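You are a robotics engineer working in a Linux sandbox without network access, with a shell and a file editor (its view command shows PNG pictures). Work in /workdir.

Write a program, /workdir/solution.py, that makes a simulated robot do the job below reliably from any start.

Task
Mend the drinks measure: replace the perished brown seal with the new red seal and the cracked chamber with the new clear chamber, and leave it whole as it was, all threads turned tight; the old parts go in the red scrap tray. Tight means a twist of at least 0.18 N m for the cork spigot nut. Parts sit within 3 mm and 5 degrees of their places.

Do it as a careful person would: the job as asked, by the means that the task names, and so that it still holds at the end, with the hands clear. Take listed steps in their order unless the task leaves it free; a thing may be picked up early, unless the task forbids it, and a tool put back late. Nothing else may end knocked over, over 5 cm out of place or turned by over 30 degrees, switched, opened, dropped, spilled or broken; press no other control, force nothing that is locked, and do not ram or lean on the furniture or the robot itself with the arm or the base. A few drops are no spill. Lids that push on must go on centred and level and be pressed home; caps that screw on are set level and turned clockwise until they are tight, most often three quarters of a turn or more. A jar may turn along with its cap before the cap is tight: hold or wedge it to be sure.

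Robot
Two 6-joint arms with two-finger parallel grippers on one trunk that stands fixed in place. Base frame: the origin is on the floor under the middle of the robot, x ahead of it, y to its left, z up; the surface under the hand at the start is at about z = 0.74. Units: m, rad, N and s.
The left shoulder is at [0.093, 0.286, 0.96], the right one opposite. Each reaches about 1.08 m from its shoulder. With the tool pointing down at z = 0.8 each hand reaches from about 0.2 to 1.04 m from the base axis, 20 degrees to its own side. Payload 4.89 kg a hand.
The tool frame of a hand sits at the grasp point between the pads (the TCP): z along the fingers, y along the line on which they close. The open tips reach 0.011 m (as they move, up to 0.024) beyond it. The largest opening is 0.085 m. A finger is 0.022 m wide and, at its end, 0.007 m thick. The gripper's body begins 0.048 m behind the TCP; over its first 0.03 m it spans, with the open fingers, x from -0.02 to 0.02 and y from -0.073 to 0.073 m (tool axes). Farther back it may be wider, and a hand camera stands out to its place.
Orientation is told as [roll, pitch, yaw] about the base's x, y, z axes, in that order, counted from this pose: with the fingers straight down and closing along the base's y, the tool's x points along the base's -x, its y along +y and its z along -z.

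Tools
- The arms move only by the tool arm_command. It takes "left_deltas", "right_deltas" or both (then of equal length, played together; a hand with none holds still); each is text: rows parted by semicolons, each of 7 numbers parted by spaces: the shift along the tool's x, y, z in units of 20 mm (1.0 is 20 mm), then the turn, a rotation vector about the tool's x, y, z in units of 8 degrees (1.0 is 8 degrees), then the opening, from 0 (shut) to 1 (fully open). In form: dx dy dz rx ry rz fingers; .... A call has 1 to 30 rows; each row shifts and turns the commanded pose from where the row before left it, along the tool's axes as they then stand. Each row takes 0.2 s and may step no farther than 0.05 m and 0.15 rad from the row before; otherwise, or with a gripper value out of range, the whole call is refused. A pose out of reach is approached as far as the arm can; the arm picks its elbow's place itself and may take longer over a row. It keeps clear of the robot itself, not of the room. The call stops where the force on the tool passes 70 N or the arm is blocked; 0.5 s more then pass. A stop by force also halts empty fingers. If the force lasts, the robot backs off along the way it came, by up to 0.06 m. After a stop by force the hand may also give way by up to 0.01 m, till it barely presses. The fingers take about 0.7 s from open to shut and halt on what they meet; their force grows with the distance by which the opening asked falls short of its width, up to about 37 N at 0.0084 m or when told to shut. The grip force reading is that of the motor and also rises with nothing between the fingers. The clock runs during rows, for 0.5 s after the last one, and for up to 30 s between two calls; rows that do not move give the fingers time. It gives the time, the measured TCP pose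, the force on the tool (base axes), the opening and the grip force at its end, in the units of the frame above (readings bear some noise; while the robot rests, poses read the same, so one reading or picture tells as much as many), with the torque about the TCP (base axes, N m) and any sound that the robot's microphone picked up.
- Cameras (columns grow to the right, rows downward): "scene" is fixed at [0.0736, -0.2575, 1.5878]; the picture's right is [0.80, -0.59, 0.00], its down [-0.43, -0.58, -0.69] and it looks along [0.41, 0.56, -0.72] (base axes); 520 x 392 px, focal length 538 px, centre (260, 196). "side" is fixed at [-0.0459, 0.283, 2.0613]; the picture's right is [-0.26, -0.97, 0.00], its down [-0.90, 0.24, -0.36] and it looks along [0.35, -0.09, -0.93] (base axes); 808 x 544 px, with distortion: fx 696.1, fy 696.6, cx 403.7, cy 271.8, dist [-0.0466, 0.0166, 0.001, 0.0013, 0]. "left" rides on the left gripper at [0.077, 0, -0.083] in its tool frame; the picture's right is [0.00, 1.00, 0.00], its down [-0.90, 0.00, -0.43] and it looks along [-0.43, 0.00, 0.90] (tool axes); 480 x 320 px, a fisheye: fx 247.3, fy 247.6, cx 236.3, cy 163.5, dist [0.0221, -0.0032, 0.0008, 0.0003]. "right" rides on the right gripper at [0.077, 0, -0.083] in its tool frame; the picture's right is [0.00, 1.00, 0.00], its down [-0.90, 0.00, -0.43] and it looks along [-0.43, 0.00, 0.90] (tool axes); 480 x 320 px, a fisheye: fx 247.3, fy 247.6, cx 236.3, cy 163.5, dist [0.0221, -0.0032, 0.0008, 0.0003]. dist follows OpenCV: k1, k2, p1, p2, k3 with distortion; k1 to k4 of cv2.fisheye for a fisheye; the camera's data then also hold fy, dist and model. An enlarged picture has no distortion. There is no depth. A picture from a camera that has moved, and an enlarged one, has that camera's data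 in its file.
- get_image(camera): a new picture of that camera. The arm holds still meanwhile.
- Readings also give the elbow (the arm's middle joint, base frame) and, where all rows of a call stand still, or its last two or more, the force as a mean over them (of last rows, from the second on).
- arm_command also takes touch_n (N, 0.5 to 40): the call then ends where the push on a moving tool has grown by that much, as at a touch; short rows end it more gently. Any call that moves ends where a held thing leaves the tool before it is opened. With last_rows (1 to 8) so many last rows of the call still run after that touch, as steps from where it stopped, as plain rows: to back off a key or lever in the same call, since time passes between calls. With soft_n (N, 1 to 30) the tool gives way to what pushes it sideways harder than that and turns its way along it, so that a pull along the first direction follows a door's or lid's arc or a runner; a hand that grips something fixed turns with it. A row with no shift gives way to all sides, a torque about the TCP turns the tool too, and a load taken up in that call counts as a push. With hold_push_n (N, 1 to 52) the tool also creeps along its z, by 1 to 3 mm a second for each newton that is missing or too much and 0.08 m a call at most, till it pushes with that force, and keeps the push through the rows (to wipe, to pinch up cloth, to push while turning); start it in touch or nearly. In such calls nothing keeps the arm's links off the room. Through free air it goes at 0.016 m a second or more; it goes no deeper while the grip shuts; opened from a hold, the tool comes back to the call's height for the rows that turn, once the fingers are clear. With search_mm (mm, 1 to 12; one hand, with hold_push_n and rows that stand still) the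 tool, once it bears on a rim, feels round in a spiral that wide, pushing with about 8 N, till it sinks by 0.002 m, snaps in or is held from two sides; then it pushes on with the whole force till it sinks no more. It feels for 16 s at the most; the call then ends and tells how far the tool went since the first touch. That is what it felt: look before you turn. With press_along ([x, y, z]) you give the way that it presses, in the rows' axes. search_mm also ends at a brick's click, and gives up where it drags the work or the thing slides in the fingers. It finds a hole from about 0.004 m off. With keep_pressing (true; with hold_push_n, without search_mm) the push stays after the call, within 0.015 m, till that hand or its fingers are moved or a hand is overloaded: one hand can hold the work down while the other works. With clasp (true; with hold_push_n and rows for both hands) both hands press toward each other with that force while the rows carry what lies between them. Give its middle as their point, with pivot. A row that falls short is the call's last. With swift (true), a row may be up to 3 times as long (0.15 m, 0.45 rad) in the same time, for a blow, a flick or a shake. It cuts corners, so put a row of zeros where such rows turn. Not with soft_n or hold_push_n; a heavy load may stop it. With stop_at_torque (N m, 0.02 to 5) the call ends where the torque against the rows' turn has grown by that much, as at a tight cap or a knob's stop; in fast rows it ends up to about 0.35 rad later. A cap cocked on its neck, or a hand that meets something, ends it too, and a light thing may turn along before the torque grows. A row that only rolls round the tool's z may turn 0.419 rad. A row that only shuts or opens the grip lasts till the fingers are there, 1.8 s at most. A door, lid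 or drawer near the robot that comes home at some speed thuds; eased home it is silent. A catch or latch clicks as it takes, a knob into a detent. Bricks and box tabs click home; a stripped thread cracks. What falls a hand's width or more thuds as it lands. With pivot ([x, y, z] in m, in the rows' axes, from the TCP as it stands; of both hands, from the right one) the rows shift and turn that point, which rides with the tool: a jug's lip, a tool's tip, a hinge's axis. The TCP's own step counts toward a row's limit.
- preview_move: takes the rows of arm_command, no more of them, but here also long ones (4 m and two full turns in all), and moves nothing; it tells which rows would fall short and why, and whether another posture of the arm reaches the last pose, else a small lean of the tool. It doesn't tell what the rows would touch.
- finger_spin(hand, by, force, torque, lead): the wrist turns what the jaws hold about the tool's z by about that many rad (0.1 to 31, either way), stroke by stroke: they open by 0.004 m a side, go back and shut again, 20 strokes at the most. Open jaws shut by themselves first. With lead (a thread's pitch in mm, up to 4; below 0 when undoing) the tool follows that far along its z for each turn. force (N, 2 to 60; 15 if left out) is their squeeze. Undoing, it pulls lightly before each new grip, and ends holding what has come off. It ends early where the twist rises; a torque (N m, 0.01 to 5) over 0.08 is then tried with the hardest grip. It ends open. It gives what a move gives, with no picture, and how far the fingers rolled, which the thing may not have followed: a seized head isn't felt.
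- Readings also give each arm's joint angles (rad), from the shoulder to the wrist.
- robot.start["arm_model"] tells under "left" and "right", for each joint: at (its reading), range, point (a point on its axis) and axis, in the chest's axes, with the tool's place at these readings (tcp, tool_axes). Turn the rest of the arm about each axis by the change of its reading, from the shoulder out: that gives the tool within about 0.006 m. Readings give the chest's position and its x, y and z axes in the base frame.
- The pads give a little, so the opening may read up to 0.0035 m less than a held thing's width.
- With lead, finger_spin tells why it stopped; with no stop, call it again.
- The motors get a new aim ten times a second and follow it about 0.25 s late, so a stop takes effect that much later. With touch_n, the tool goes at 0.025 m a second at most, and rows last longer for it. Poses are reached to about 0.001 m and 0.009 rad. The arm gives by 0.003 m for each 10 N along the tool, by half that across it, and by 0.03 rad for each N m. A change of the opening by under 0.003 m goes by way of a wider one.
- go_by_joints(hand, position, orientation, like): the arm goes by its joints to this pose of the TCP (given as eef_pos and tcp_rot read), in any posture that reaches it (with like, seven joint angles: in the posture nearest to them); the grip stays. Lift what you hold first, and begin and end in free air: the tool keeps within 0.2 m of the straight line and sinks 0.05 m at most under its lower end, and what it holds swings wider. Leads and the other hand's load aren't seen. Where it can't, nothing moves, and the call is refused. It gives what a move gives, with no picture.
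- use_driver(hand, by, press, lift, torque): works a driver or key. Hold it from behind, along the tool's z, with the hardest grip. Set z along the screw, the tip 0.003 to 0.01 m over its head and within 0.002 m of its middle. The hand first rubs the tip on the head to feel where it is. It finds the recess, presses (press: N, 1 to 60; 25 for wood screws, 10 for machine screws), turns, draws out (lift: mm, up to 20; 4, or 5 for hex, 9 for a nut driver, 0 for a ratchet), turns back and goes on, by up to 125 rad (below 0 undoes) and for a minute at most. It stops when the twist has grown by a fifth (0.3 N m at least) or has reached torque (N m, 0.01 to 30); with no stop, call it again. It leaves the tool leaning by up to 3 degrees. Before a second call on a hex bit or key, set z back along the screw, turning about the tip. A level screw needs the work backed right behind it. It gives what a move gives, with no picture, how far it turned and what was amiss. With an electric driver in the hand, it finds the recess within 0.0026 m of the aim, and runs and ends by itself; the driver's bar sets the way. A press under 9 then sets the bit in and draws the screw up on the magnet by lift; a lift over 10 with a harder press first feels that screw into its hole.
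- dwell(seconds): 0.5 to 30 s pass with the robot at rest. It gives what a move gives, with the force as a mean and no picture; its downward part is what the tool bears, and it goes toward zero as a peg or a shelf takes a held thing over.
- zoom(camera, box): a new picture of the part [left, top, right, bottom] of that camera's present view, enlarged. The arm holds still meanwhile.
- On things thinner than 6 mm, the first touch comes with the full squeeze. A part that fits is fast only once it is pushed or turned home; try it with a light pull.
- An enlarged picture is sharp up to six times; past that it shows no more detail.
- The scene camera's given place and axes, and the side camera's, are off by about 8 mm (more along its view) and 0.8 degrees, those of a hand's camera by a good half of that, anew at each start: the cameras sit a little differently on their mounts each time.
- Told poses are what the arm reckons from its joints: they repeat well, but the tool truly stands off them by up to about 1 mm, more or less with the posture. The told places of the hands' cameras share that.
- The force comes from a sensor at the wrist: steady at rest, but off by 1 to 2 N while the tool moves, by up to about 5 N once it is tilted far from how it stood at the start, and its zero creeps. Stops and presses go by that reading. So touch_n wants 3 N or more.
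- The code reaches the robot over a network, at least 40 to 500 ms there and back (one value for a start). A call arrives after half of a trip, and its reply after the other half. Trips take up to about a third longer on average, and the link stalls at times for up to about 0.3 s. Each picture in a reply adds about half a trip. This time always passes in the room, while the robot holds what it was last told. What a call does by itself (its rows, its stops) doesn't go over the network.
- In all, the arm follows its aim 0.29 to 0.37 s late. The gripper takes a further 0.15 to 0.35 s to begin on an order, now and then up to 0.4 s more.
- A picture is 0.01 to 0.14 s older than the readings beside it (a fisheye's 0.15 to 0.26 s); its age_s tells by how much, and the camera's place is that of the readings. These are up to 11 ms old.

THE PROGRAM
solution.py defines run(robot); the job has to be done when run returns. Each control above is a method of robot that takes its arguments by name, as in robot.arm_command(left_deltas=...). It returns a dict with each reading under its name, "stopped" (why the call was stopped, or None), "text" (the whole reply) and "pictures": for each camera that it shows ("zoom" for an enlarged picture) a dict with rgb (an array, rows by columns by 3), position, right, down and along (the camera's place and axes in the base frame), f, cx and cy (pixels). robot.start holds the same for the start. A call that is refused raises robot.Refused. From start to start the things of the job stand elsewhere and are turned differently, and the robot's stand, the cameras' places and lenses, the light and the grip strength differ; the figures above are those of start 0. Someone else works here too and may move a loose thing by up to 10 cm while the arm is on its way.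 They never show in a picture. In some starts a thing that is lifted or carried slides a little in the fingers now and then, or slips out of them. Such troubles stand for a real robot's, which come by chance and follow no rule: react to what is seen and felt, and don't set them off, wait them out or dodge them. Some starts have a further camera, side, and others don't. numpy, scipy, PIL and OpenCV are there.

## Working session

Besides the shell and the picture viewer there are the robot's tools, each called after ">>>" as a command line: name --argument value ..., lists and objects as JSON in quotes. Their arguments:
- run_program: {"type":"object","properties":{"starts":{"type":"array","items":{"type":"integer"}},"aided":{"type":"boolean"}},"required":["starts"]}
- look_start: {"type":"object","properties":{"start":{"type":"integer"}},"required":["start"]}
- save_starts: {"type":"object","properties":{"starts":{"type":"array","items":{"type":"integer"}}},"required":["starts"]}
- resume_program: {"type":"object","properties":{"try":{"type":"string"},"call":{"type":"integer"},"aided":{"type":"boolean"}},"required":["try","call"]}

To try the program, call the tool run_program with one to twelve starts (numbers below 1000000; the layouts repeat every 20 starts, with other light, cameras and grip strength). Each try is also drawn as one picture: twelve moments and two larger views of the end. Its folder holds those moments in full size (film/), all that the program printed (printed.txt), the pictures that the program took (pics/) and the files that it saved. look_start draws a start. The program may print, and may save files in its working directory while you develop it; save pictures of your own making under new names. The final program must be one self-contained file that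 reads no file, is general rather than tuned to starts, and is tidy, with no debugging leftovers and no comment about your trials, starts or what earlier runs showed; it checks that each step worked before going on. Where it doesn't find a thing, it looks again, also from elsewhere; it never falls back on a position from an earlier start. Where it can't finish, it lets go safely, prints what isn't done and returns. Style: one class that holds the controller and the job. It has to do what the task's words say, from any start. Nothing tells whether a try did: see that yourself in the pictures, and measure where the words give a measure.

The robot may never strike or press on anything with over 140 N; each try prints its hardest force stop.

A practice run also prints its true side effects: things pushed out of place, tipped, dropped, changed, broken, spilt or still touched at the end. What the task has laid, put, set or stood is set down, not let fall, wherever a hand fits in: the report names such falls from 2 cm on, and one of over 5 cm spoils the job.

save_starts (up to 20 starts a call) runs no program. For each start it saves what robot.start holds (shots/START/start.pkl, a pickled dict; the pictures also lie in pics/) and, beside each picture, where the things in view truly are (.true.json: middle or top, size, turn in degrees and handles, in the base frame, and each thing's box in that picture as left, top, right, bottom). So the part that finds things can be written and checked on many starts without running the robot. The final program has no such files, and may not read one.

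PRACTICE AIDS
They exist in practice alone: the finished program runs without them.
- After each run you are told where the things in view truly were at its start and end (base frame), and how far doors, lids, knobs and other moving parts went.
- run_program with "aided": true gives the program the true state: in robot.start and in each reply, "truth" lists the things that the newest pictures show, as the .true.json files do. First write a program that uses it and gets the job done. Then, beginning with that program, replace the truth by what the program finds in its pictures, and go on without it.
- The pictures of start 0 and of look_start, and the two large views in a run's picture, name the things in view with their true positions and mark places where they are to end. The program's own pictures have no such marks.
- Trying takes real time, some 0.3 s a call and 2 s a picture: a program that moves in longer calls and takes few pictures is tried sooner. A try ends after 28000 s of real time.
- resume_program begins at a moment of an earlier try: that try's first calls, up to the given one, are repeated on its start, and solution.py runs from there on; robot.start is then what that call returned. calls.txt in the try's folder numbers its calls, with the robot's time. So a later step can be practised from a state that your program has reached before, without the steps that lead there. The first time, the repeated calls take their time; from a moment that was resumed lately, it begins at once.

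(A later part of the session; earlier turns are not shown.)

```bash
cd /workdir; ls runs | tail -20; cat main.py
```

```text
008_start6
009_start3
010_start10
010_start11
010_start12
010_start13
010_start14
010_start15
010_start16
010_start17
010_start18
010_start7
010_start8
010_start9
011_start7
012_start7
013_start0
013_start13
013_start18
013_start7
"""Mends the drinks measure with the left hand.

Its parts are solids of revolution. They are found by fitting their outlines to
the edges in enlarged pictures of the hand camera, which is first calibrated on
the measure itself. Each move of a part is checked by touch and by sight, and is
done again from wherever the part turns out to be.

Lengths are in metres, those of the shapes in millimetres. A hand pose is the
array (x, y, z, roll, pitch, yaw).
"""
import itertools
from collections import namedtuple

import cv2
import numpy as np
from scipy.optimize import least_squares
from scipy.spatial.transform import Rotation

# profile: corners (radius, height) from the foot up; rings: circles that show as edges;
# rests: tilts in degrees at which it may lie; hold: height at which the pads take it.
Shape = namedtuple('Shape', 'profile rings rests hold clear')
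# seat: height of its foot over the table in the whole measure; tint: colour against the table's.
Part = namedtuple('Part', 'name shape seat tint')
Pose = namedtuple('Pose', 'middle axis')
Tray = namedtuple('Tray', 'middle yaw')

SEAL = Shape(((22, 0), (22, 7.4), (17.7, 8), (17.7, 12.7), (16.4, 14)),
             ((22, 0.6), (22, 7.4), (17.7, 12.7), (16.4, 14), (4.4, 13.1), (4.4, 0.9)),
             (0, 20, 160, 180), 4, False)
TUBE = Shape(((22, 0), (22, 48)),
             ((22, 0.3), (18, 0.5), (22.2, 12), (22.2, 36), (22, 47.7), (18, 47.5)),
             (0, 15, 90), 27, True)
LID = Shape(((16.4, 0), (17.7, 1.3), (17.7, 6), (23, 6.4), (23, 14), (22.3, 15)),
            ((16.4, 0), (17.7, 1.3), (4.5, 1), (23, 6.4), (23, 13.9), (22.3, 15), (4.5, 13.8), (5.3, 15)),
            (0, 20, 160, 180), 14.5, False)
SPIGOT = Shape(((14, 0), (14, 13.5), (10.6, 14.1), (8.5, 40.1), (7.5, 41)),
               ((14, 0.8), (13.7, 13.5), (10.6, 14.2), (8.5, 40.1), (2.9, 41.1)),
               (0, 15, 90, 102, 180), 7, False)
CROWN = Shape(((23, 0), (23, 8), (14, 9), (14, 22.5), (10.6, 23.1), (8.5, 49.1), (7.5, 50)),
              ((23, 7.9), (22.3, 9), (14, 9.8), (13.7, 22.5), (10.6, 23.2), (8.5, 49.1), (2.9, 50.1)),
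              (0,), 0, False)

HEAD = Part('head of the measure', CROWN, 0.122, (0.21, -0.24))
NUT = Part('cork spigot nut', SPIGOT, 0.131, (0.21, -0.24))
TOP = Part('chrome top', LID, 0.116, (-0.06, 0.16))
OLD_CHAMBER = Part('cracked chamber', TUBE, 0.074, None)
OLD_SEAL = Part('perished seal', SEAL, 0.066, (0.11, -0.06))
NEW_SEAL = Part('new seal', SEAL, 0.066, (0.9, -0.08))
NEW_CHAMBER = Part('new chamber', TUBE, 0.074, None)
SCRAP = (OLD_CHAMBER, OLD_SEAL)

TABLE_GUESS = 0.74
ROD_TIP = 0.1386
THREAD_START = 0.137
LEAD = 0.00125
TIGHT = 0.29                          # N m, well over the twist that is asked for
TRAY_SIZE = np.array([0.15, 0.115])
TRAY_FLOOR, TRAY_RIM = 0.004, 0.024
HOVER, SURVEY = 0.205, 0.34           # heights of the hand over the table
FULL_GAP, FINGER_REACH = 0.085, 0.0232
WRIST_RANGE = 2.8
STIFFNESS = np.array([6700, 6700, 3300])  # N/m

UP = np.array([0.0, 0.0, 1.0])
RISE = np.eye(6)[2]
STILL = (np.zeros(3), np.zeros(3))
SHIFTS = np.eye(6)[:3]
CELL = 0.0025
GRID = np.stack(np.meshgrid(np.arange(0.1, 0.9, CELL), np.arange(-0.4, 0.8, CELL), indexing='ij'), -1)


# ---------------------------------------------------------------- geometry

def norm(vectors):
    return np.linalg.norm(vectors, axis=-1)


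def unit(vectors):
    return vectors / (norm(vectors)[..., None] + 1e-12)


def wrap(angle, period=2 * np.pi):
    return (angle + period / 2) % period - period / 2


def heading(yaw):
    return np.array([np.cos(yaw), np.sin(yaw), 0.0])


def hand_pose(position, yaw=0.0, pitch=0.0):
    return np.array([*position, 0.0, pitch, yaw])


def tool_axes(hand):
    return Rotation.from_euler('xyz', hand[..., 3:]).as_matrix() @ np.diag([-1.0, 1.0, -1.0])


def axes_about(axis):
    side = unit(np.cross(axis, np.eye(3)[np.abs(axis).argmin()]))
    return np.array([side, np.cross(axis, side), axis])


def height(shape):
    return shape.profile[-1][1] / 1000


def width(shape):
    return max(radius for radius, _ in shape.profile) / 500


def depth(shape, axis):
    """How far the lowest point of a shape lies under its middle."""
    radius, level = np.array(shape.profile).T / 1000
    return np.max(radius * norm(axis[:2]) - (level - height(shape) / 2) * axis[2])


def resting(shape, spot, floor, axis=UP):
    return Pose(np.array([*spot[:2], floor + depth(shape, axis)]), axis)


def rest_axes(shape):
    return [np.cos(tilt) * UP + np.sin(tilt) * heading(yaw) for tilt in np.radians(shape.rests)
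            for yaw in np.linspace(0, 2 * np.pi, 1 + int(30 * np.sin(tilt)), endpoint=False)]


def tray_distance(tray, points):
    """How far points lie outside the tray's outline; below zero inside it."""
    axes = np.array([heading(tray.yaw), heading(tray.yaw + np.pi / 2)])[:, :2]
    return (np.abs((points[..., :2] - tray.middle) @ axes.T) - TRAY_SIZE / 2).max(-1)


def hand_points(gap):
    """Points that fill the fingers, the gripper, its camera and the wrist, in tool axes."""
    inner = gap / 2
    boxes = [(-0.011, 0.011, inner, inner + 0.007, 0.015, FINGER_REACH - 0.001),
             (-0.011, 0.011, inner, inner + 0.0135, -0.02, 0.015),
             (-0.018, 0.018, inner, inner + 0.031, -0.048, -0.022),
             (-0.02, 0.02, 0, 0.07, -0.078, -0.048),
             (-0.037, 0.037, 0, 0.037, -0.15, -0.078),
             (-0.056, 0.095, 0, 0.014, -0.11, -0.078),
             (-0.05, 0.05, 0, 0.05, -0.28, -0.15)]
    points = []
    for box in boxes:
        spacing = 0.008 if box[4] > -0.12 else 0.018
        sides = [np.linspace(a, b, 2 + int((b - a) / spacing)) for a, b in np.reshape(box, (3, 2))]
        points += itertools.product(*sides)
    return np.vstack([points, np.multiply(points, [1, -1, 1])])


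def on_grid(layer, points):
    cells = np.rint((points[..., :2] - GRID[0, 0]) / CELL).astype(int)
    return layer[cells[..., 0].clip(0, layer.shape[0] - 1), cells[..., 1].clip(0, layer.shape[1] - 1)]


# ---------------------------------------------------------------- pictures

def make_view(picture, hand, mount):
    """A picture with its camera's place, from the hand pose and the mount (place, turn in tool axes)."""
    axes = tool_axes(hand)
    return dict(picture, hand=hand, eye=hand[:3] + axes @ mount[:3],
                axes=(axes @ Rotation.from_rotvec(mount[3:]).as_matrix()).T, fields={})


def project(view, points):
    local = (points - view['eye']) @ view['axes'].T
    flat = local[..., :2] / np.maximum(local[..., 2:], 1e-3)
    if view.get('model') == 'fisheye':
        angle = np.arctan(norm(flat))[..., None]
        flat = unit(flat) * angle * np.polyval([*view['dist'][::-1], 1], angle ** 2)
    return flat * view['f'] + [view['cx'], view['cy']]


def sample(image, view, points):
    """The image's values at rows of points; zero outside it."""
    return cv2.remap(image, project(view, points).astype(np.float32), None, cv2.INTER_LINEAR)


def log_colours(view, blur):
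    return np.log(cv2.GaussianBlur(view['rgb'].astype(np.float32), (0, 0), blur) + 6)


def hues(view):
    """Red against green, blue against green, and brightness."""
    red, green, blue = cv2.split(log_colours(view, 1.5))
    return np.dstack([red - green, blue - green, green])


def edge_field(view, blur):
    """Strength and direction of the edges, as vectors at twice their angle."""
    fields, blur = view['fields'], round(max(blur, 0.8), 1)
    if 'sharp' not in fields:
        colours = log_colours(view, 1.0)
        grey = colours.mean(2, keepdims=True)
        image = grey + 4 * cv2.GaussianBlur(colours - grey, (0, 0), 1.0)
        dx, dy = cv2.Sobel(image, -1, 1, 0), cv2.Sobel(image, -1, 0, 1)
        edges = np.dstack([(dy * dy - dx * dx).sum(2), (-2 * dx * dy).sum(2)])
        strength = norm(edges) + 3 * np.median(norm(edges)) + 1e-5
        fields['sharp'] = edges / np.sqrt(strength * cv2.dilate(strength, np.ones((7, 7))))[..., None]
    if blur not in fields:
        fields[blur] = cv2.GaussianBlur(fields['sharp'], (0, 0), blur) * np.float32(np.hypot(1, blur / 1.5))
    return fields[blur]


def outline(shape, pose, eye):
    """Points and tangents of the edges that the eye sees, counted from the shape's middle."""
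    axes, half = axes_about(pose.axis), UP * height(shape) * 500
    eye = axes @ (eye - pose.middle) * 1000 + half
    points, tangents = [], []
    for radius, level in shape.rings:
        angles = np.linspace(0, 2 * np.pi, int(8 + 2.5 * radius), endpoint=False)
        points.append(np.c_[radius * np.cos(angles), radius * np.sin(angles), np.full_like(angles, level)])
        tangents.append(np.c_[-np.sin(angles), np.cos(angles), np.zeros_like(angles)])
    for (r0, z0), (r1, z1) in zip(shape.profile, shape.profile[1:]):
        slope = (r1 - r0) / (z1 - z0)
        graze = (r0 + slope * (eye[2] - z0)) / (norm(eye[:2]) + 1e-9)
        if z1 - z0 > 4 and abs(graze) < 1:
            for side in (-1, 1):
                out = heading(np.arctan2(eye[1], eye[0]) + side * np.arccos(graze))
                levels = np.arange(1.5, z1 - z0 - 1, 3)[:, None]
                points.append((r0 + slope * levels) * out + (z0 + levels) * UP)
                tangents.append(np.tile(slope * out + UP, (len(levels), 1)))
    points, tangents = np.vstack(points), np.vstack(tangents)
    if not shape.clear:
        rays = points[:, None] + unit(eye - points)[:, None] * np.geomspace(1.3, 70, 24)[:, None]
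        radii, levels = np.transpose(shape.profile)
        hidden = (norm(rays[..., :2]) < np.interp(rays[..., 2], levels, radii, 0, 0) - 0.25).any(1)
        points, tangents = points[~hidden], tangents[~hidden]
    return (points - half) @ axes / 1000, tangents @ axes / 1000


def match(views, shape, pose, moves, blur):
    """How well the outline lies on edges after each small move (shift, turn) of the pose."""
    total = 0
    for view in views:
        points, tangents = (rows[::1 + (blur > 0.0015)] for rows in outline(shape, pose, view['eye']))
        placed = pose.middle + points
        du, dv = unit(project(view, placed + tangents) - project(view, placed)).T
        moved = placed + moves[:, None, :3]
        if moves[:, 3:].any():
            moved += np.cross(moves[:, None, 3:], points)
        edges = sample(edge_field(view, blur * view['f'] / norm(pose.middle - view['eye'])), view, moved)
        total += (edges[..., 0] @ (du * du - dv * dv) + edges[..., 1] @ (2 * du * dv)) / len(points)
    return total / len(views)


def sweep(views, shape, pose, reach, step, directions=SHIFTS[:2]):
    """The best (score, pose) on a lattice of shifts round a pose."""
    ticks = np.arange(-reach, reach + step / 2, step)
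    moves = np.array(list(itertools.product(ticks, repeat=len(directions)))) @ directions
    scores = match(views, shape, pose, moves, 0.6 * step)
    return scores.max(), Pose(pose.middle + moves[scores.argmax(), :3], pose.axis)


def refine(views, shape, pose, turns=(), shifts=SHIFTS):
    """Climbs to the best (score, pose) nearby; the pose may turn about the given axes."""
    directions = np.vstack([shifts, *[np.r_[0, 0, 0, 35 * axis] for axis in turns]])
    moves = np.array(list(itertools.product((0, -1, 1), repeat=len(directions)))) @ directions
    for step in (0.0015, 0.0007, 0.0003, 0.0001):
        for _ in range(8):
            scores = match(views, shape, pose, moves * step, max(0.7 * step, 0.0003))
            best = moves[scores.argmax()] * step
            if not best.any():
                break
            pose = Pose(pose.middle + best[:3], unit(pose.axis + np.cross(best[3:], pose.axis)))
    return scores.max(), pose


def ranked(fits):
    return sorted(fits, key=lambda fit: -fit[0])


def convincing(shape, score):
    return score > (0.38 if shape.clear else 0.45)


class MeasureMender:
    """Controls the left arm and does the job.

    RuntimeError stands for a mishap after which a step is tried again,
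    LookupError for a thing that is nowhere to be seen.
    """

    def __init__(self, robot):
        self.robot = robot
        self.reading = robot.dwell(seconds=0.5)
        self.aim = self.hand()
        self.gap = FULL_GAP
        self.lens = robot.get_image(camera='left')['pictures']['left']
        axes = tool_axes(self.aim)
        turn = Rotation.from_matrix(axes.T @ np.transpose([self.lens[key] for key in ('right', 'down', 'along')]))
        self.mount = np.r_[(self.lens['position'] - self.aim[:3]) @ axes, turn.as_rotvec()]
        self.table = TABLE_GUESS
        self.table_hue = None
        self.clutter = None               # grid cells that are not bare table
        self.rod = None                   # x and y of the measure's axis
        self.tray = None
        self.places = {}                  # where each part was last seen or put
        self.held = None
        self.hold = None                  # pose of the held part in tool axes
        self.blocked = []                 # grasps on the way to which the hand met something

    # ------------------------------------------------------------ arm

    def hand(self):
        """The measured hand pose, its yaw counted on as far as the wrist is wound."""
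        hand = np.r_[self.reading['left_eef_pos'], self.reading['left_tcp_rot']]
        wound = self.wrist() - self.reading['left_joint angles'][0]
        hand[5] = wound + wrap(hand[5] - wound)
        return hand

    def force(self):
        return np.array(self.reading['left_wrist_force'])

    def torque(self):
        """The mean torque about the vertical with the arm at rest."""
        return np.mean([self.robot.dwell(seconds=0.5)['left_torque'][2] for _ in range(3)])

    def rows_text(self, rows):
        return '; '.join(' '.join(f'{value:.5f}' for value in
                                  (*shift / 0.02, *turn / np.radians(8), self.gap / FULL_GAP))
                         for shift, turn in rows)

    @staticmethod
    def rows_along(way):
        axes = tool_axes(way)
        return [((end - start)[:3] @ here, Rotation.from_matrix(here.T @ there).as_rotvec())
                for start, end, here, there in zip(way, way[1:], axes, axes[1:])]

    def send(self, rows, **options):
        """Plays rows and tells why they were stopped, if they were."""
        self.reading = self.robot.arm_command(left_deltas=self.rows_text(rows), **options)
        stop = self.reading['stopped']
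        if stop:
            self.aim = self.hand() - np.r_[self.force() / STIFFNESS, 0, 0, 0]
        if self.held and not self.gap:
            if 'left the tool' in (stop or '') or self.reading['left_finger_gap'] < width(self.held.shape) / 4:
                self.places[self.held] = resting(self.held.shape, self.aim, self.table)
                self.held = None
< truncated lines 360-686 >
...pose.middle[:2]) < radius))
        return heights.astype(np.float32)

    def choose(self, part, options):
        """Of (cost, hand pose) options, the best one that the arm reaches and that keeps the hand clear."""
        heights, points = self.obstacles(part), hand_points(width(part.shape) + 0.012)
        margins = [(weight, cv2.dilate(heights, cv2.getStructuringElement(cv2.MORPH_ELLIPSE, (size, size))))
                   for weight, size in ((4, 1), (1, 5), (0.15, 9))]

        def total(option):
            cost, hand = option
            body = hand[:3] + points @ tool_axes(hand).T
            cost += sum(5 * (abs(wrap(hand[5] - other[5], np.pi)) < 0.3 and norm((hand - other)[:3]) < 0.01)
                        for other in self.blocked)
            return cost + sum(weight * np.sqrt(np.sum(body[:, 2] - self.table < on_grid(layer, body)))
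                              for weight, layer in margins)

        for _, hand in sorted(options, key=total)[:25]:
            if abs(hand[4]) < 0.1 or self.reachable(hand):
                return hand
        raise RuntimeError('there is no way for the hand')

    @staticmethod
    def grasp(part, pose, yaw, pitch):
        """The hand pose that has the pads on the part and their ends just over its support."""
        shape, axes = part.shape, tool_axes(hand_pose(UP, yaw, pitch))
        reach = FINGER_REACH + (0.036 - width(shape)) * 0.11
        taken = pose.middle + pose.axis * (shape.hold / 1000 - height(shape) / 2)
        position = taken - axes[:, 2] * (reach - 0.008)
        lowest = position[2] - reach * np.cos(pitch) - 0.011 * abs(np.sin(pitch))
        short = pose.middle[2] - depth(shape, pose.axis) + 0.0025 - lowest
        return hand_pose(position + UP * max(short, 0), yaw, pitch)

    def plan_grasp(self, part, pose):
        """A grasp across the part's axis from which the wrist can stand the part upright."""
        bearing = np.arctan2(pose.axis[1], pose.axis[0])
        yaws = [*np.linspace(-2.2, 2.2, 23), bearing, wrap(bearing + np.pi)]
        options = []
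        for yaw, pitch in itertools.product(yaws, np.radians(np.arange(-50, 66, 5))):
            if abs(pose.axis @ heading(yaw + np.pi / 2)) < 0.07 and abs(yaw) < 2.4:
                tilt = np.arctan2(pose.axis @ heading(yaw), pose.axis[2])
                needed = wrap(pitch - tilt, np.pi if part.shape.clear else 2 * np.pi)
                lacking = 0 if part in SCRAP else abs(needed - np.clip(needed, -0.55, 0.95))
                cost = 0.3 * abs(yaw) + 3 * abs(pitch) + 12 * lacking
                options.append((cost, self.grasp(part, pose, yaw, pitch)))
        return self.choose(part, options)

    def lean(self):
        """The held part's tilt when the hand points straight down."""
        axis = self.hold.axis
        return wrap(np.arctan2(-axis[0], -axis[2]), np.pi if self.held.shape.clear else 2 * np.pi)

    def placing(self, spot, floor, yaw, pitch):
        """The hand pose at which the held part touches the floor at a spot."""
        axes = tool_axes(hand_pose(UP, yaw, pitch))
        pose = resting(self.held.shape, spot, floor, axes @ self.hold.axis)
        return hand_pose(pose.middle - axes @ self.hold.middle, yaw, pitch)

    def free_spots(self, part):
        """Roomy spots of bare table, with a cost that grows away from the measure."""
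        room = cv2.distanceTransform((self.obstacles(part) == 0).astype(np.uint8), cv2.DIST_L2, 3) * CELL
        costs = 10 * norm(GRID - self.rod + [0.05, 0]) + 100 * np.maximum(0.065 - room, 0)
        spots = []
        while len(spots) < 8:
            cell = np.unravel_index(costs.argmin(), costs.shape)
            spots.append((costs[cell], GRID[cell]))
            costs[norm(GRID - GRID[cell]) < 0.04] = np.inf
        return spots

    # ------------------------------------------------------------ handling

    def on_rod(self, pose):
        return norm(pose.middle[:2] - self.rod) < 0.003 and pose.axis[2] > np.cos(0.07)

    def pick(self, part):
        shape, pose = part.shape, self.find(part)
        goal = self.plan_grasp(part, pose)
        self.travel(goal)
        self.fingers(width(shape) + 0.014)
        self.move(goal + RISE * min(0.06, self.aim[2] - goal[2]))
        self.blocked.append(goal)
        self.lower(goal)
        self.blocked.pop()
        if not self.confirm(part, pose, self.look(pose.middle, 0.048)):
            raise RuntimeError('it is no longer between the fingers')
        self.fingers(0)
        if abs(self.reading['left_finger_gap'] - width(shape)) > 0.003:
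            self.fingers(width(shape) + 0.014)
            raise RuntimeError('the fingers did not close on it properly')
        hand = self.hand()
        self.hold = Pose((pose.middle - hand[:3]) @ tool_axes(hand) * [1, 0, 1], pose.axis @ tool_axes(hand))
        self.held = part
        if part is NUT and self.on_rod(pose):
            self.unscrew()
        self.lift()

    def release(self):
        part, hand = self.held, self.hand()
        self.places[part] = Pose(hand[:3] + tool_axes(hand) @ self.hold.middle, tool_axes(hand) @ self.hold.axis)
        self.held = None
        self.fingers(width(part.shape) + 0.012)
        self.lift()

    def set_down(self, spot, floor, yaw, pitch):
        """Sets the held part down, and lets go only once it bears on the floor."""
        self.travel(self.placing(spot, floor, yaw, pitch))
        self.check_hold()
        goal = self.placing(spot, floor, yaw, pitch)
        self.move(goal + RISE * 0.04)
        self.move(goal + RISE * 0.006, step=0.005, touch=4) or self.move(goal - RISE * 0.008, step=0.002, touch=3)
        if abs(self.hand()[2] - goal[2]) > 0.005:
            raise RuntimeError('it did not come to rest at the height expected')
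        self.release()

    def park(self, part):
        """Stands the held part on a free spot of the table, as upright as the wrist allows."""
        self.check_hold()
        lean, options = self.lean(), {}
        pitches = [-lean] if abs(lean) < 0.3 else [np.clip(-lean, -most, most) for most in np.arange(0.4, 1.2, 0.07)]
        for (cost, spot), yaw, pitch in itertools.product(self.free_spots(part), np.linspace(-2, 2, 11), set(pitches)):
            hand = self.placing(spot, self.table, yaw, pitch)
            options[tuple(hand)] = (cost + 0.3 * abs(yaw) + 12 * abs(lean + pitch), spot)
        hand = self.choose(part, [(cost, np.array(hand)) for hand, (cost, _) in options.items()])
        self.set_down(options[tuple(hand)][1], self.table, hand[5], hand[4])

    def put_aside(self, part):
        self.park(part)
        if self.find(part).middle[2] > self.table + 0.035:
            raise RuntimeError('it is not on the table')

    def scrap(self, part):
        """Lays the held part in the emptier half of the tray."""
        tray = self.tray
        others = [pose.middle[:2] for other, pose in self.places.items() if other != part and other in SCRAP]
        spots = [tray.middle + side * 0.03 * heading(tray.yaw)[:2] for side in (1, -1)]
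        spot = max(spots, key=lambda spot: min(norm(np.array(others) - spot)))
        floor = self.table + TRAY_FLOOR
        options = [(0.3 * abs(yaw), self.placing(spot, floor, yaw, 0.0))
                   for yaw in wrap(tray.yaw + np.arange(8) * np.pi / 4) if abs(yaw) < 2.3]
        self.set_down(spot, floor, self.choose(part, options)[5], 0.0)
        self.find_tray()
        if not self.in_tray(part):
            raise RuntimeError('it is not in the tray')

    def in_tray(self, part):
        pose = self.find(part)
        bottom = pose.middle[2] - depth(part.shape, pose.axis) - self.table
        return tray_distance(self.tray, pose.middle) < -0.015 and bottom < TRAY_FLOOR + 0.006

    def line_up(self, level, yaw=0.0):
        """Brings the held part over the rod, and gives the hand pose that has its foot at a level."""
        floor = self.table + level
        if abs(self.lean()) < 0.1:
            self.travel(self.placing(self.rod, floor, yaw, 0.0))
            self.check_hold()
        goal = self.placing(self.rod, floor, yaw, -self.lean())
        proper = self.grasp(self.held, resting(self.held.shape, self.rod, floor), yaw, 0.0)
        if abs(self.lean()) > 0.1 or norm((goal - proper)[:2]) > 0.007 or not -0.0015 < (goal - proper)[2] < 0.006:
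            raise RuntimeError('it needs a fresh grip')
        return goal

    def push_home(self, goal):
        """Lowers the held part to its seat, giving way to what guides it from the side."""
        idle = self.force()
        for _ in range(8):
            if not self.move(goal + RISE * 0.003, step=0.004, trim=0, touch=5):
                self.move(goal - RISE * 0.005, step=0.002, trim=0, touch=5)
            if self.hand()[2] < goal[2] + 0.0025:
                return
            side = (self.force() - idle)[:2]
            goal[:2] += np.clip(side / 3000, -0.001, 0.001)
            self.move(goal + RISE * (self.aim[2] - goal[2] + 0.0005), trim=0)
        raise RuntimeError('it does not go down to its seat')

    def fit(self, part):
        """Slides the held part down the rod onto the parts under it."""
        goal = self.line_up(part.seat)
        self.lower(goal + RISE * (0.009 if part.shape.clear else ROD_TIP - part.seat + 0.002))
        self.push_home(goal)
        self.release()
        self.check_seated(part)

    def check_seated(self, part):
        pose = self.find(part)
        if not self.on_rod(pose) or abs(pose.middle[2] - height(part.shape) / 2 - self.table - part.seat) > 0.0025:
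            raise RuntimeError('it is not on its seat')

    def nut_is_caught(self):
        """Tries the gripped nut with a light pull; if the thread holds it, the hand goes back."""
        start = self.aim
        caught = self.move(start + RISE * 0.007, step=0.0015, trim=0, touch=5)
        if caught:
            self.move(start, trim=0)
        return caught

    def regrip_nut(self, wrist):
        self.fingers(width(SPIGOT) + 0.011)
        self.twist(self.wrist() - wrist)
        self.fingers(0)

    def unscrew(self):
        for stroke in range(12):
            if stroke:
                self.regrip_nut(-WRIST_RANGE)
            self.twist(self.wrist() - WRIST_RANGE, LEAD)
            if not self.nut_is_caught():
                return
        self.release()
        raise RuntimeError('it does not come off')

    def screw_on(self, part):
        """Starts the held nut on the rod, runs it down and turns it tight."""
        goal = self.line_up(THREAD_START, self.aim[5] + WRIST_RANGE - self.wrist())
        self.lower(goal + RISE * 0.004)
        self.push_home(goal)
        self.twist(self.wrist() + WRIST_RANGE, LEAD)
        if not self.nut_is_caught():
            raise RuntimeError('the thread did not catch')
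        try:
            self.tighten()
        finally:
            if self.held:
                self.release()
        self.check_seated(part)

    def tighten(self):
        for _ in range(14):
            self.regrip_nut(WRIST_RANGE)
            idle = self.torque()
            if self.twist(2 * WRIST_RANGE, LEAD, stop_at_torque=0.14):
                twists = []
                while self.wrist() > -WRIST_RANGE and len(twists) < 14 and (len(twists) < 3 or twists[-1] > 0.07):
                    self.twist(0.13)
                    twists.append(abs(self.torque() - idle))
                    if twists[-1] > TIGHT or (len(twists) > 9 and min(twists[-4:]) > 0.8 * TIGHT):
                        return
        raise RuntimeError('it does not get tight')

    # ------------------------------------------------------------ the job

    def transfer(self, part, place):
        """Takes a part from wherever it is to where place puts it, trying again after mishaps."""
        self.blocked = []
        for _ in range(8):
            try:
                if self.held:
                    self.lift()
                    self.park(part)
                if part in SCRAP:
                    self.find_tray()
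                self.pick(part)
                return place(part)
            except RuntimeError as mishap:
                print(f'{part.name}: {mishap}')
        raise RuntimeError(f'the {part.name} could not be moved')

    def take_stock(self):
        """Moves the right hand aside and finds the measure, the tray and the new parts."""
        self.robot.arm_command(right_deltas='; '.join(['0 -2.2 0 0 0 0 1'] * 7))
        views = self.find_measure()
        self.calibrate()
        self.feel_height()
        views = [make_view(view, view['hand'], self.mount) for view in views]
        for part in (NUT, TOP, OLD_CHAMBER, OLD_SEAL):
            self.places[part] = resting(part.shape, self.rod, self.table + part.seat)
        self.map_clutter(views)
        self.tray = self.fit_tray(views)
        self.find_tray()
        self.clutter &= tray_distance(self.tray, GRID) > 0.012
        for part in (NEW_SEAL, NEW_CHAMBER):
            for guess in self.candidates(part, views, [UP])[:1]:
                self.places[part] = guess
            self.clutter &= norm(GRID - self.find(part).middle[:2]) > 0.03

    def check_scrap(self):
        self.find_tray()
        for part in SCRAP:
            if not self.in_tray(part):
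                self.transfer(part, self.scrap)

    def withdraw(self):
        """Puts down what is still held and leaves the hand open, high over the table."""
        for _ in range(3):
            try:
                if self.held:
                    self.lift()
                    self.park(self.held)
                self.lift(self.table + SURVEY)
                return self.fingers(FULL_GAP)
            except (RuntimeError, self.robot.Refused) as mishap:
                print(f'withdrawing: {mishap}')

    def run(self):
        steps = [('find the measure, the tray and the new parts', self.take_stock),
                 ('take off the nut', self.transfer, NUT, self.put_aside),
                 ('take off the chrome top', self.transfer, TOP, self.put_aside),
                 ('scrap the cracked chamber', self.transfer, OLD_CHAMBER, self.scrap),
                 ('scrap the perished seal', self.transfer, OLD_SEAL, self.scrap),
                 ('fit the new seal', self.transfer, NEW_SEAL, self.fit),
                 ('fit the new chamber', self.transfer, NEW_CHAMBER, self.fit),
                 ('fit the chrome top', self.transfer, TOP, self.fit),
                 ('screw the nut tight', self.transfer, NUT, self.screw_on),
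                 ('check the scrap tray', self.check_scrap)]
        try:
            while steps:
                _, action, *arguments = steps[0]
                action(*arguments)
                steps.pop(0)
            print('The measure is mended.')
        except (RuntimeError, LookupError, self.robot.Refused) as trouble:
            print(f'Stopped: {trouble}. Not done: {"; ".join(step[0] for step in steps)}.')
        self.withdraw()


def run(robot):
    MeasureMender(robot).run()
```

```bash
cd /workdir; sed -n 355,690p main.py
```

```text
            if stop and 'as was asked' in stop:
                return True
            if stop:
                raise RuntimeError(f'the arm was stopped ({stop})')
        error = self.hand() - goal
        if norm(error[:3]) > 0.008 or norm(error[3:]) > 0.06:
            self.aim = self.hand()
            raise RuntimeError('the arm fell short')
        self.aim = goal + trim * error
        return False

    def twist(self, angle, lead=0.0, **options):
        """Rolls the tool clockwise, following a thread; tells whether it was stopped."""
        count, advance = 1 + int(abs(angle) / 0.41), lead * angle / (2 * np.pi)
        self.aim = self.aim - [0, 0, advance, 0, 0, angle]
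        return bool(self.send([(UP * advance / count, UP * angle / count)] * count, **options))

    def wrist(self):
        return self.reading['left_joint angles'][6]

    def fingers(self, gap):
        self.gap = gap
        self.send([STILL])

    def reachable(self, goal):
        above = hand_pose([*goal[:2], self.aim[2]], goal[5], goal[4])
        way = np.vstack([np.linspace(self.aim, above, 16), np.linspace(above, goal, 6)[1:]])
        reply = self.robot.preview_move(left_deltas=self.rows_text(self.rows_along(way)))
        return 'fall short' not in reply['text']

    def clear_height(self):
        """The height at which the fingers and their load pass over the measure."""
        if not self.held:
            return self.table + HOVER
        return self.table + ROD_TIP + 0.015 + norm(self.hold.middle) + height(self.held.shape) / 2

    def lift(self, level=0.0):
        """Rises clear of the measure, feeling its way while a part may still be on the rod."""
        goal = self.aim + RISE * (max(level, self.clear_height()) - self.aim[2])
        if goal[2] > self.aim[2] + 0.002:
            wary = self.held and norm(self.aim[:2] - self.rod) < 0.03
            if self.move(goal, step=0.005, trim=0, touch=15) if wary else self.move(goal):
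                self.release()
                raise RuntimeError('it caught on something while rising')

    def travel(self, goal):
        """Goes up, then across to over the goal, and down as far as the way is clear."""
        level = max(goal[2], self.clear_height())
        self.lift(level)
        for z in sorted({max(level, self.aim[2] - 0.003), level}, reverse=True):
            self.move(goal + RISE * (z - goal[2]))

    def lower(self, goal):
        """Feels its way down to a hand pose, which has to be in free air."""
        for offset, trim in ((0.008, 0.6), (0.004, 0.5), (0.0, 0.3)):
            if self.move(goal + RISE * offset, step=0.005, trim=trim, touch=5):
                raise RuntimeError('something was in the way')

    # ------------------------------------------------------------ seeing

    def look(self, point, half):
        """An enlarged view of what lies within half of a point."""
        lens, frame = make_view(self.lens, self.hand(), self.mount), np.array(self.lens['rgb'].shape[1::-1])
        size = lens['f'] * half / norm(point - lens['eye'])
        pixel = np.clip(project(lens, point), 10, frame - 10)
        box = np.clip([pixel - size, pixel + size], 0, frame).astype(int).ravel().tolist()
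        return make_view(self.robot.zoom(camera='left', box=box)['pictures']['zoom'], self.hand(), self.mount)

    def overview(self, spot, yaw=0.0):
        """A view from high up of the table round a spot, clear of the fingers."""
        spot = np.clip(spot[:2], [0.3, -0.15], [0.62, 0.42])
        self.travel(hand_pose([*spot, self.table + SURVEY], yaw))
        return self.look(np.array([*spot, self.table]), 0.185)

    def survey(self, yaw=0.0):
        rows = np.array([0.4, 0.24, 0.08, -0.08])
        return [self.overview([x, y], yaw) for x, ys in ((0.38, rows), (0.55, rows[::-1])) for y in ys]

    def tints(self, view, level):
        """Colours against the table's on the grid at some height, and which cells are in view."""
        image = np.dstack([hues(view) - self.table_hue, np.ones(view['rgb'].shape[:2])]).astype(np.float32)
        values = sample(image, view, np.dstack([GRID, np.full(GRID.shape[:2], self.table + level)]))
        return values[..., :3], values[..., 3] > 0.99

    def map_clutter(self, views):
        """Marks the cells that no view shows as bare table or as the yellow tape on it."""
        bare = np.zeros(GRID.shape[:2], bool)
        for view in views:
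            tint, seen = self.tints(view, 0)
            red, blue, light = np.moveaxis(tint, -1, 0)
            plain = (np.abs(red) < 0.035) & (np.abs(blue) < 0.05)
            tape = (blue < 0) & (red > -0.02) & (red < -0.3 * blue) & (light > -0.3)
            bare |= seen & (plain | tape) & (light > -0.6)
        self.clutter = cv2.medianBlur((~bare).astype(np.uint8), 5) > 0

    def candidates(self, part, views, axes):
        """The likeliest poses of a part in wide views, the best first."""
        shape, fits = part.shape, []
        floor = self.table + (part.seat if part is HEAD else 0.002)
        spots = GRID[10::20, 10::20].reshape(-1, 2)
        if part is not HEAD:
            spots = spots[on_grid(self.relief(), spots) < 0.12]
        for view in views:
            pixels = project(view, np.c_[spots, np.full(len(spots), floor)])
            for spot in spots[((pixels > 0) & (pixels < view['rgb'].shape[1::-1])).all(1)]:
                fits += [(*sweep([view], shape, resting(shape, spot, floor, axis), 0.024, 0.003), view)
                         for axis in axes]
            if part is not HEAD:
                for axis in (UP, -UP):
                    over_rod = resting(shape, self.rod, self.table + 0.105, axis)
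                    fits.append((*sweep([view], shape, over_rod, 0.042, 0.003, SHIFTS[2:]), view))
        distinct = []
        for _, pose, view in ranked(fits)[:400]:
            if len(distinct) < 8 and all(norm(pose.middle - other.middle) > 0.02 for _, other in distinct):
                if self.plausible(part, view, pose):
                    distinct.append(refine([view], shape, pose, shifts=SHIFTS[:2]))
        return [pose for _, pose in ranked(distinct)]

    def plausible(self, part, view, pose):
        """Whether there is room for the part in this pose, and the colour there is the part's."""
        bottom = pose.middle[2] - depth(part.shape, pose.axis) - self.table
        if part is not HEAD:
            if bottom < (NEW_SEAL.seat if norm(pose.middle[:2] - self.rod) < 0.025 else 0) - 0.004:
                return False
            for other, place in self.places.items():
                if other != part and norm((pose.middle - place.middle)[:2]) < 0.025:
                    if bottom < place.middle[2] + depth(other.shape, -place.axis) - self.table - 0.01:
                        return False
        if part.tint is None:
            return True
        corners = project(view, pose.middle + outline(part.shape, pose, view['eye'])[0]).astype(np.int32)
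        inside = cv2.fillConvexPoly(np.zeros(view['rgb'].shape[:2], np.uint8), cv2.convexHull(corners), 1) > 0
        misses = norm((hues(view)[inside] - self.table_hue)[:, :2] - part.tint)
        return np.sum(misses < 0.06 + 0.25 * norm(part.tint)) > 0.12 * inside.sum()

    def view_from_over(self, pose, swing=0.0):
        """A close view of a place, with the camera on the side that the measure does not hide."""
        to_rod = self.rod - pose.middle[:2]
        facing = np.clip(np.arctan2(to_rod[1], to_rod[0]), -1.3, 1.3) * (0.02 < norm(to_rod) < 0.11)
        level = self.table + max(HOVER, on_grid(self.relief(), pose.middle) + 0.08)
        self.travel(hand_pose([*pose.middle[:2], level], facing + swing))
        return self.look(pose.middle, 0.06)

    def confirm(self, part, pose, view):
        """The pose made exact if the view shows the part just about there, or None."""
        score, seen = refine([view], part.shape, sweep([view], part.shape, pose, 0.003, 0.001)[1])
        if convincing(part.shape, score) and norm(seen.middle - pose.middle) < 0.0045:
            return refine([view], part.shape, Pose(np.r_[seen.middle[:2], pose.middle[2]], pose.axis),
                          shifts=SHIFTS[:2])[1] if self.plausible(part, view, seen) else None
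        return None

    def inspect(self, part, guess):
        """Looks closely from two sides; gives the part's pose, or None if it is not there."""
        shape, views = part.shape, [self.view_from_over(guess, swing) for swing in (-0.5, 0.5)]
        floor = guess.middle[2] - depth(shape, guess.axis)
        rough = ranked(sweep(views, shape, resting(shape, guess.middle, floor, axis), 0.021, 0.003)
                       for axis in rest_axes(shape))
        level_ones = [pose for _, pose in rough if abs(pose.axis[2]) > 0.999]
        fits = [refine(views, shape, pose) for pose in level_ones]
        for pose in level_ones + [pose for _, pose in rough[:3]]:
            score, pose = refine(views, shape, pose, axes_about(pose.axis)[:2])
            fits.append((score - 0.03, pose))
        for score, pose in ranked(fits):
            if convincing(shape, score) and self.plausible(part, views[0], pose):
                return Pose(pose.middle, -pose.axis) if shape.clear and pose.axis[2] < 0 else pose
        return None

    def guesses(self, part):
        """Places to look for a part: where it was, then near there, then all over the table."""
        axes = rest_axes(part.shape)
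        if part in self.places:
            yield self.places[part]
            yield from self.candidates(part, [self.overview(self.places[part].middle)], axes)[:2]
        for yaw in (0.0, 1.2):
            yield from self.candidates(part, self.survey(yaw), axes)[:3]

    def find(self, part):
        last = self.places.get(part)
        pose = last and self.confirm(part, last, self.view_from_over(last))
        pose = pose or next(filter(None, (self.inspect(part, guess) for guess in self.guesses(part))), None)
        if pose is None:
            raise LookupError(f'the {part.name} is nowhere to be seen')
        self.places[part] = pose
        return pose

    def fit_tray(self, views):
        """The tray that covers most red and least bare table in the views, or None."""
        evidence, count = np.zeros((2, *GRID.shape[:2]), np.float32)
        for view in views:
            tint, seen = self.tints(view, TRAY_RIM)
            evidence += seen * (1.0 * (tint[..., 0] > 0.4) - (norm(tint[..., :2]) < 0.05))
            count += seen
        evidence /= np.maximum(count, 1)
        patch, fits = GRID[:81, :81], []
        for yaw in np.radians(np.arange(-90, 90, 2)):
            kernel = (tray_distance(Tray(patch[40, 40], yaw), patch) < 0).astype(np.float32)
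            cover = cv2.filter2D(evidence, -1, kernel / kernel.sum(), borderType=cv2.BORDER_CONSTANT)
            fits.append((cover.max(), Tray(GRID[np.unravel_index(cover.argmax(), cover.shape)], yaw)))
        score, tray = ranked(fits)[0]
        return tray if score > 0.65 else None

    def find_tray(self):
        """Looks at the tray from over it; what lies in it goes along if it has been moved."""
        old = tray = self.tray
        for attempt in range(3):
            if tray is None:
                tray = self.fit_tray(self.survey(0.6 * attempt))
                continue
            self.travel(hand_pose([*tray.middle + [0.05, 0], self.table + 0.27]))
            tray = self.fit_tray([self.look(np.array([*tray.middle, self.table]), 0.2)])
            if tray:
                break
        if tray is None:
            raise LookupError('the scrap tray is nowhere to be seen')
        for part, pose in self.places.items():
            if old and tray_distance(old, pose.middle) < 0 < tray_distance(tray, pose.middle) + 0.02:
                self.places[part] = Pose(pose.middle + [*tray.middle - old.middle, 0], pose.axis)
        self.tray = tray

    def fit_head(self, spot, hand, reach):
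        """Sees the measure's head from a hand pose: (view, middle), or None if it is not there."""
        guess = resting(CROWN, spot, self.table + HEAD.seat)
        self.travel(hand)
        view = self.look(guess.middle, 0.04 + reach)
        score, pose = refine([view], CROWN, sweep([view], CROWN, guess, reach, 0.002)[1])
        return (view, pose.middle) if convincing(CROWN, score) and self.plausible(HEAD, view, pose) else None

    def find_measure(self):
        """Surveys the table until the measure is found, and gives the views of the survey."""
        for yaw in (0.0, 1.2):
            views = self.survey(yaw)
            self.table_hue = np.median([hues(view)[::8, ::8].reshape(-1, 3)[:2500] for view in views], (0, 1))
            for guess in self.candidates(HEAD, views, [UP])[:3]:
                seen = self.fit_head(guess.middle, hand_pose([*guess.middle[:2], self.table + SURVEY]), 0.02)
                if seen:
                    self.rod = seen[1][:2]
                    return views
        raise LookupError('the measure is nowhere to be seen')

    def calibrate(self):
        """Finds the error of the camera's mount, and the rod, from views round the measure's head."""
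        stands = ((-0.06, 0.08, 0.32, 0), (-0.06, -0.08, 0.32, 0), (0, 0, 0.3, -2), (0, 0, 0.21, -2),
                  (0, 0, 0.21, -0.7), (0, 0, 0.21, 0.7), (0, 0, 0.21, 2), (0, 0, 0.3, 2))
        sightings = [self.fit_head(self.rod, hand_pose([*self.rod + [x, y], self.table + z], yaw), 0.022)
                     for x, y, z, yaw in stands]
        sightings = [(view, view['axes'] @ (middle - view['eye'])) for view, middle in filter(None, sightings)]
        if len(sightings) < 5:
            raise LookupError('the measure could not be seen from enough sides')
        level = self.table + HEAD.seat + height(CROWN) / 2

        def misfit(unknown):
            mount, middle, scale = unknown[:6], [*unknown[6:8], level], unknown[8]
            errors = [(mount - self.mount) / 0.008, [scale / 0.005]]
            for view, seen in sightings:
                view = make_view(view, view['hand'], mount)
                error = view['axes'] @ (middle - view['eye']) - seen * (1 + scale)
                errors.append((error - 0.7 * unit(seen) * (error @ unit(seen))) / 0.0003)
            return np.concatenate(errors)

        solution = least_squares(misfit, np.r_[self.mount, self.rod, 0], x_scale=0.001, loss='soft_l1').x
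        self.mount, self.rod = solution[:6], solution[6:8]

    def feel_height(self):
        """Touches the chrome top beside the nut, which settles all heights, the camera's too."""
        expected = hand_pose([*self.rod, self.table + NUT.seat + FINGER_REACH])
        self.travel(expected)
        self.fingers(0.036)
        if not self.move(expected - RISE * 0.02, step=0.002, touch=3):
            raise LookupError('the top of the measure could not be felt')
        error = self.hand()[2] - expected[2]
        self.table += error
        self.mount[2] -= error
        self.lift()

    def check_hold(self):
        """Sees how the held part sits in the fingers by now."""
        part, hand = self.held, self.hand()
        shape, axes = part.shape, tool_axes(hand)
        guess = Pose(hand[:3] + axes @ self.hold.middle, axes @ self.hold.axis)
        views = [self.look(guess.middle, 0.048)]
        fits, plane = [refine(views, shape, guess)], np.c_[axes.T[::2], np.zeros((2, 3))]
        for turn in (0, -0.15, 0.15, -0.35, 0.35):
            turned = Pose(guess.middle, Rotation.from_rotvec(turn * axes[:, 1]).apply(guess.axis))
            _, pose = sweep(views, shape, turned, 0.012, 0.002, plane)
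            score, pose = refine(views, shape, pose, [axes[:, 1]] if turn else [])
            fits.append((score - (0.06 if turn else 0.02), pose))
        score, pose = ranked(fits)[0]
        if convincing(shape, score + 0.08):
            self.hold = Pose((pose.middle - hand[:3]) @ axes, pose.axis @ axes)

    # ------------------------------------------------------------ planning

    def relief(self):
        """Heights over the table of the measure's stand and of the clutter, taken to rise inward."""
        inward = cv2.distanceTransform(self.clutter.astype(np.uint8), cv2.DIST_L2, 3) * CELL
        from_rod = norm(GRID - self.rod)
        heights = np.select([from_rod < 0.052, from_rod < 0.075], [NEW_SEAL.seat, 0.007],
                            np.minimum(0.01 + 1.7 * inward, 0.27))
        return heights * self.clutter

    def obstacles(self, but):
        """Heights over the table of all things but one part."""
        heights, from_tray = self.relief(), tray_distance(self.tray, GRID)
        heights[from_tray < 0] = TRAY_RIM
        heights[from_tray < -0.006] = TRAY_FLOOR
        heights[norm(GRID - self.rod) < 0.005] = ROD_TIP
        for part, pose in self.places.items():
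            if part != but:
                radius = width(part.shape) / 2 + norm(pose.axis[:2]) * height(part.shape) / 3
                summit = pose.middle[2] + depth(part.shape, -pose.axis) - self.table
                heights = np.maximum(heights, summit * (norm(GRID - pose.middle[:2]) < radius))
        return heights.astype(np.float32)

    def choose(self, part, options):
        """Of (cost, hand pose) options, the best one that the arm reaches and that keeps the hand clear."""
        heights, points = self.obstacles(part), hand_points(width(part.shape) + 0.012)
        margins = [(weight, cv2.dilate(heights, cv2.getStructuringElement(cv2.MORPH_ELLIPSE, (size, size))))
                   for weight, size in ((4, 1), (1, 5), (0.15, 9))]

        def total(option):
            cost, hand = option
            body = hand[:3] + points @ tool_axes(hand).T
            cost += sum(5 * (abs(wrap(hand[5] - other[5], np.pi)) < 0.3 and norm((hand - other)[:3]) < 0.01)
                        for other in self.blocked)
            return cost + sum(weight * np.sqrt(np.sum(body[:, 2] - self.table < on_grid(layer, body)))
                              for weight, layer in margins)

        for _, hand in sorted(options, key=total)[:25]:
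            if abs(hand[4]) < 0.1 or self.reachable(hand):
                return hand
        raise RuntimeError('there is no way for the hand')

    @staticmethod
    def grasp(part, pose, yaw, pitch):
        """The hand pose that has the pads on the part and their ends just over its support."""
        shape, axes = part.shape, tool_axes(hand_pose(UP, yaw, pitch))
```

```bash
cd /workdir; cat dev/log.py; cat dev/ed.py; ls runs/013_start7; wc -l runs/013_start*/log.txt
```

```text
# ---- dev only
import sys, time, traceback, pickle
np.set_printoptions(precision=4, suppress=True, linewidth=200)
_log = open('log.txt', 'w')
def L(*a): print(*a, file=_log, flush=True)
def _wrapm(name, after):
    f = getattr(MeasureMender, name)
    def g(s, *a, **k):
        r = f(s, *a, **k); after(s, r, *a, **k); return r
    setattr(MeasureMender, name, g)
def _t(s): return f"t={s.reading['time']:.0f}"
_last = {}
_conv = convincing
def convincing(shape, score): _last['score'] = round(float(score), 2); return _conv(shape, score)
_wrapm('inspect', lambda s, r, part, guess: L(_t(s), 'inspect', part.name, guess.middle, '->', r and (r.middle, r.axis), _last['score']))
_wrapm('confirm', lambda s, r, part, guess, v: L(_t(s), 'confirm', part.name, guess.middle, '->', r and ((r.middle - guess.middle) * 1e3).round(1), _last['score']))
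_wrapm('fit_head', lambda s, r, *a: L(_t(s), 'head', r and r[1], _last['score']))
_wrapm('calibrate', lambda s, r: L(_t(s), 'cal', s.mount, s.rod))
_wrapm('feel_height', lambda s, r: L(_t(s), 'table', s.table, s.mount))
_wrapm('find_tray', lambda s, r: L(_t(s), 'tray', s.tray))
_wrapm('check_hold', lambda s, r: L(_t(s), 'hold', s.held.name, s.hold.middle, round(np.degrees(s.lean()), 1), _last['score'], s.reading['left_finger_gap']))
_wrapm('choose', lambda s, r, part, o: L(_t(s), 'choose', r, len(o)))
_wrapm('candidates', lambda s, r, part, *a: L(_t(s), 'cands', part.name, *[p.middle.round(3) for p in r[:4]]))
_wrapm('torque', lambda s, r: L(_t(s), 'torque', round(r, 3), s.wrist(), s.force()))
_wrapm('pick', lambda s, r, part: L(_t(s), 'picked', part.name, s.hold.middle, _last['score']))
_wrapm('twist', lambda s, r, a, lead=0, **k: lead and L(_t(s), 'twist', round(a, 2), r, s.hand()[:3], s.force(), s.reading['left_torque'][2]))
_wrapm('move', lambda s, r, goal, step=0.04, trim=0.3, touch=None: touch and (r or trim != 0.3) and L(_t(s), '  move', 'TOUCH' if r else '', goal[:3], 'err', ((s.hand() - goal)[:5] * 1e3).round(1), s.force()))
def run(robot):
    t0 = time.time(); m = None
    try:
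        m = (globals().get('Dev') or MeasureMender)(robot); m.run()
    except Exception: traceback.print_exc(file=sys.stdout)
    print('sim', m.reading['time'], 'real', round(time.time() - t0), 'cpu', round(time.process_time()))
    pickle.dump({k: getattr(m, k) for k in ('clutter', 'mount', 'rod', 'table', 'table_hue')}, open('state.pkl', 'wb'))
import re
class Ed:
    def __init__(s,f='/workdir/main.py'): s.f=f; s.t=open(f).read()
    def r(s,a,b):
        assert s.t.count(a)==1,(s.t.count(a),a); s.t=s.t.replace(a,b)
    def fn(s,name,new):
        m=list(re.finditer(r'^( *)(?:@staticmethod\n *)?def '+name+r'\(.*\n(?:\n*\1 +\S.*\n)*',s.t,re.M))
        m=[x for x in m if len(x.group(1))<=4]
        assert len(m)==1 or name=='run',(name,len(m)); m=m[0]
        new=new.strip('\n')
        s.t=s.t[:m.start()]+(new+'\n' if new else '')+s.t[m.end()+(0 if new else 1):]
    def save(s): open(s.f,'w').write(s.t)
calls.txt
film
film.png
log.txt
pics
printed.txt
solution.py
state.pkl
  154 runs/013_start0/log.txt
  183 runs/013_start13/log.txt
  183 runs/013_start18/log.txt
  273 runs/013_start7/log.txt
  793 total
```

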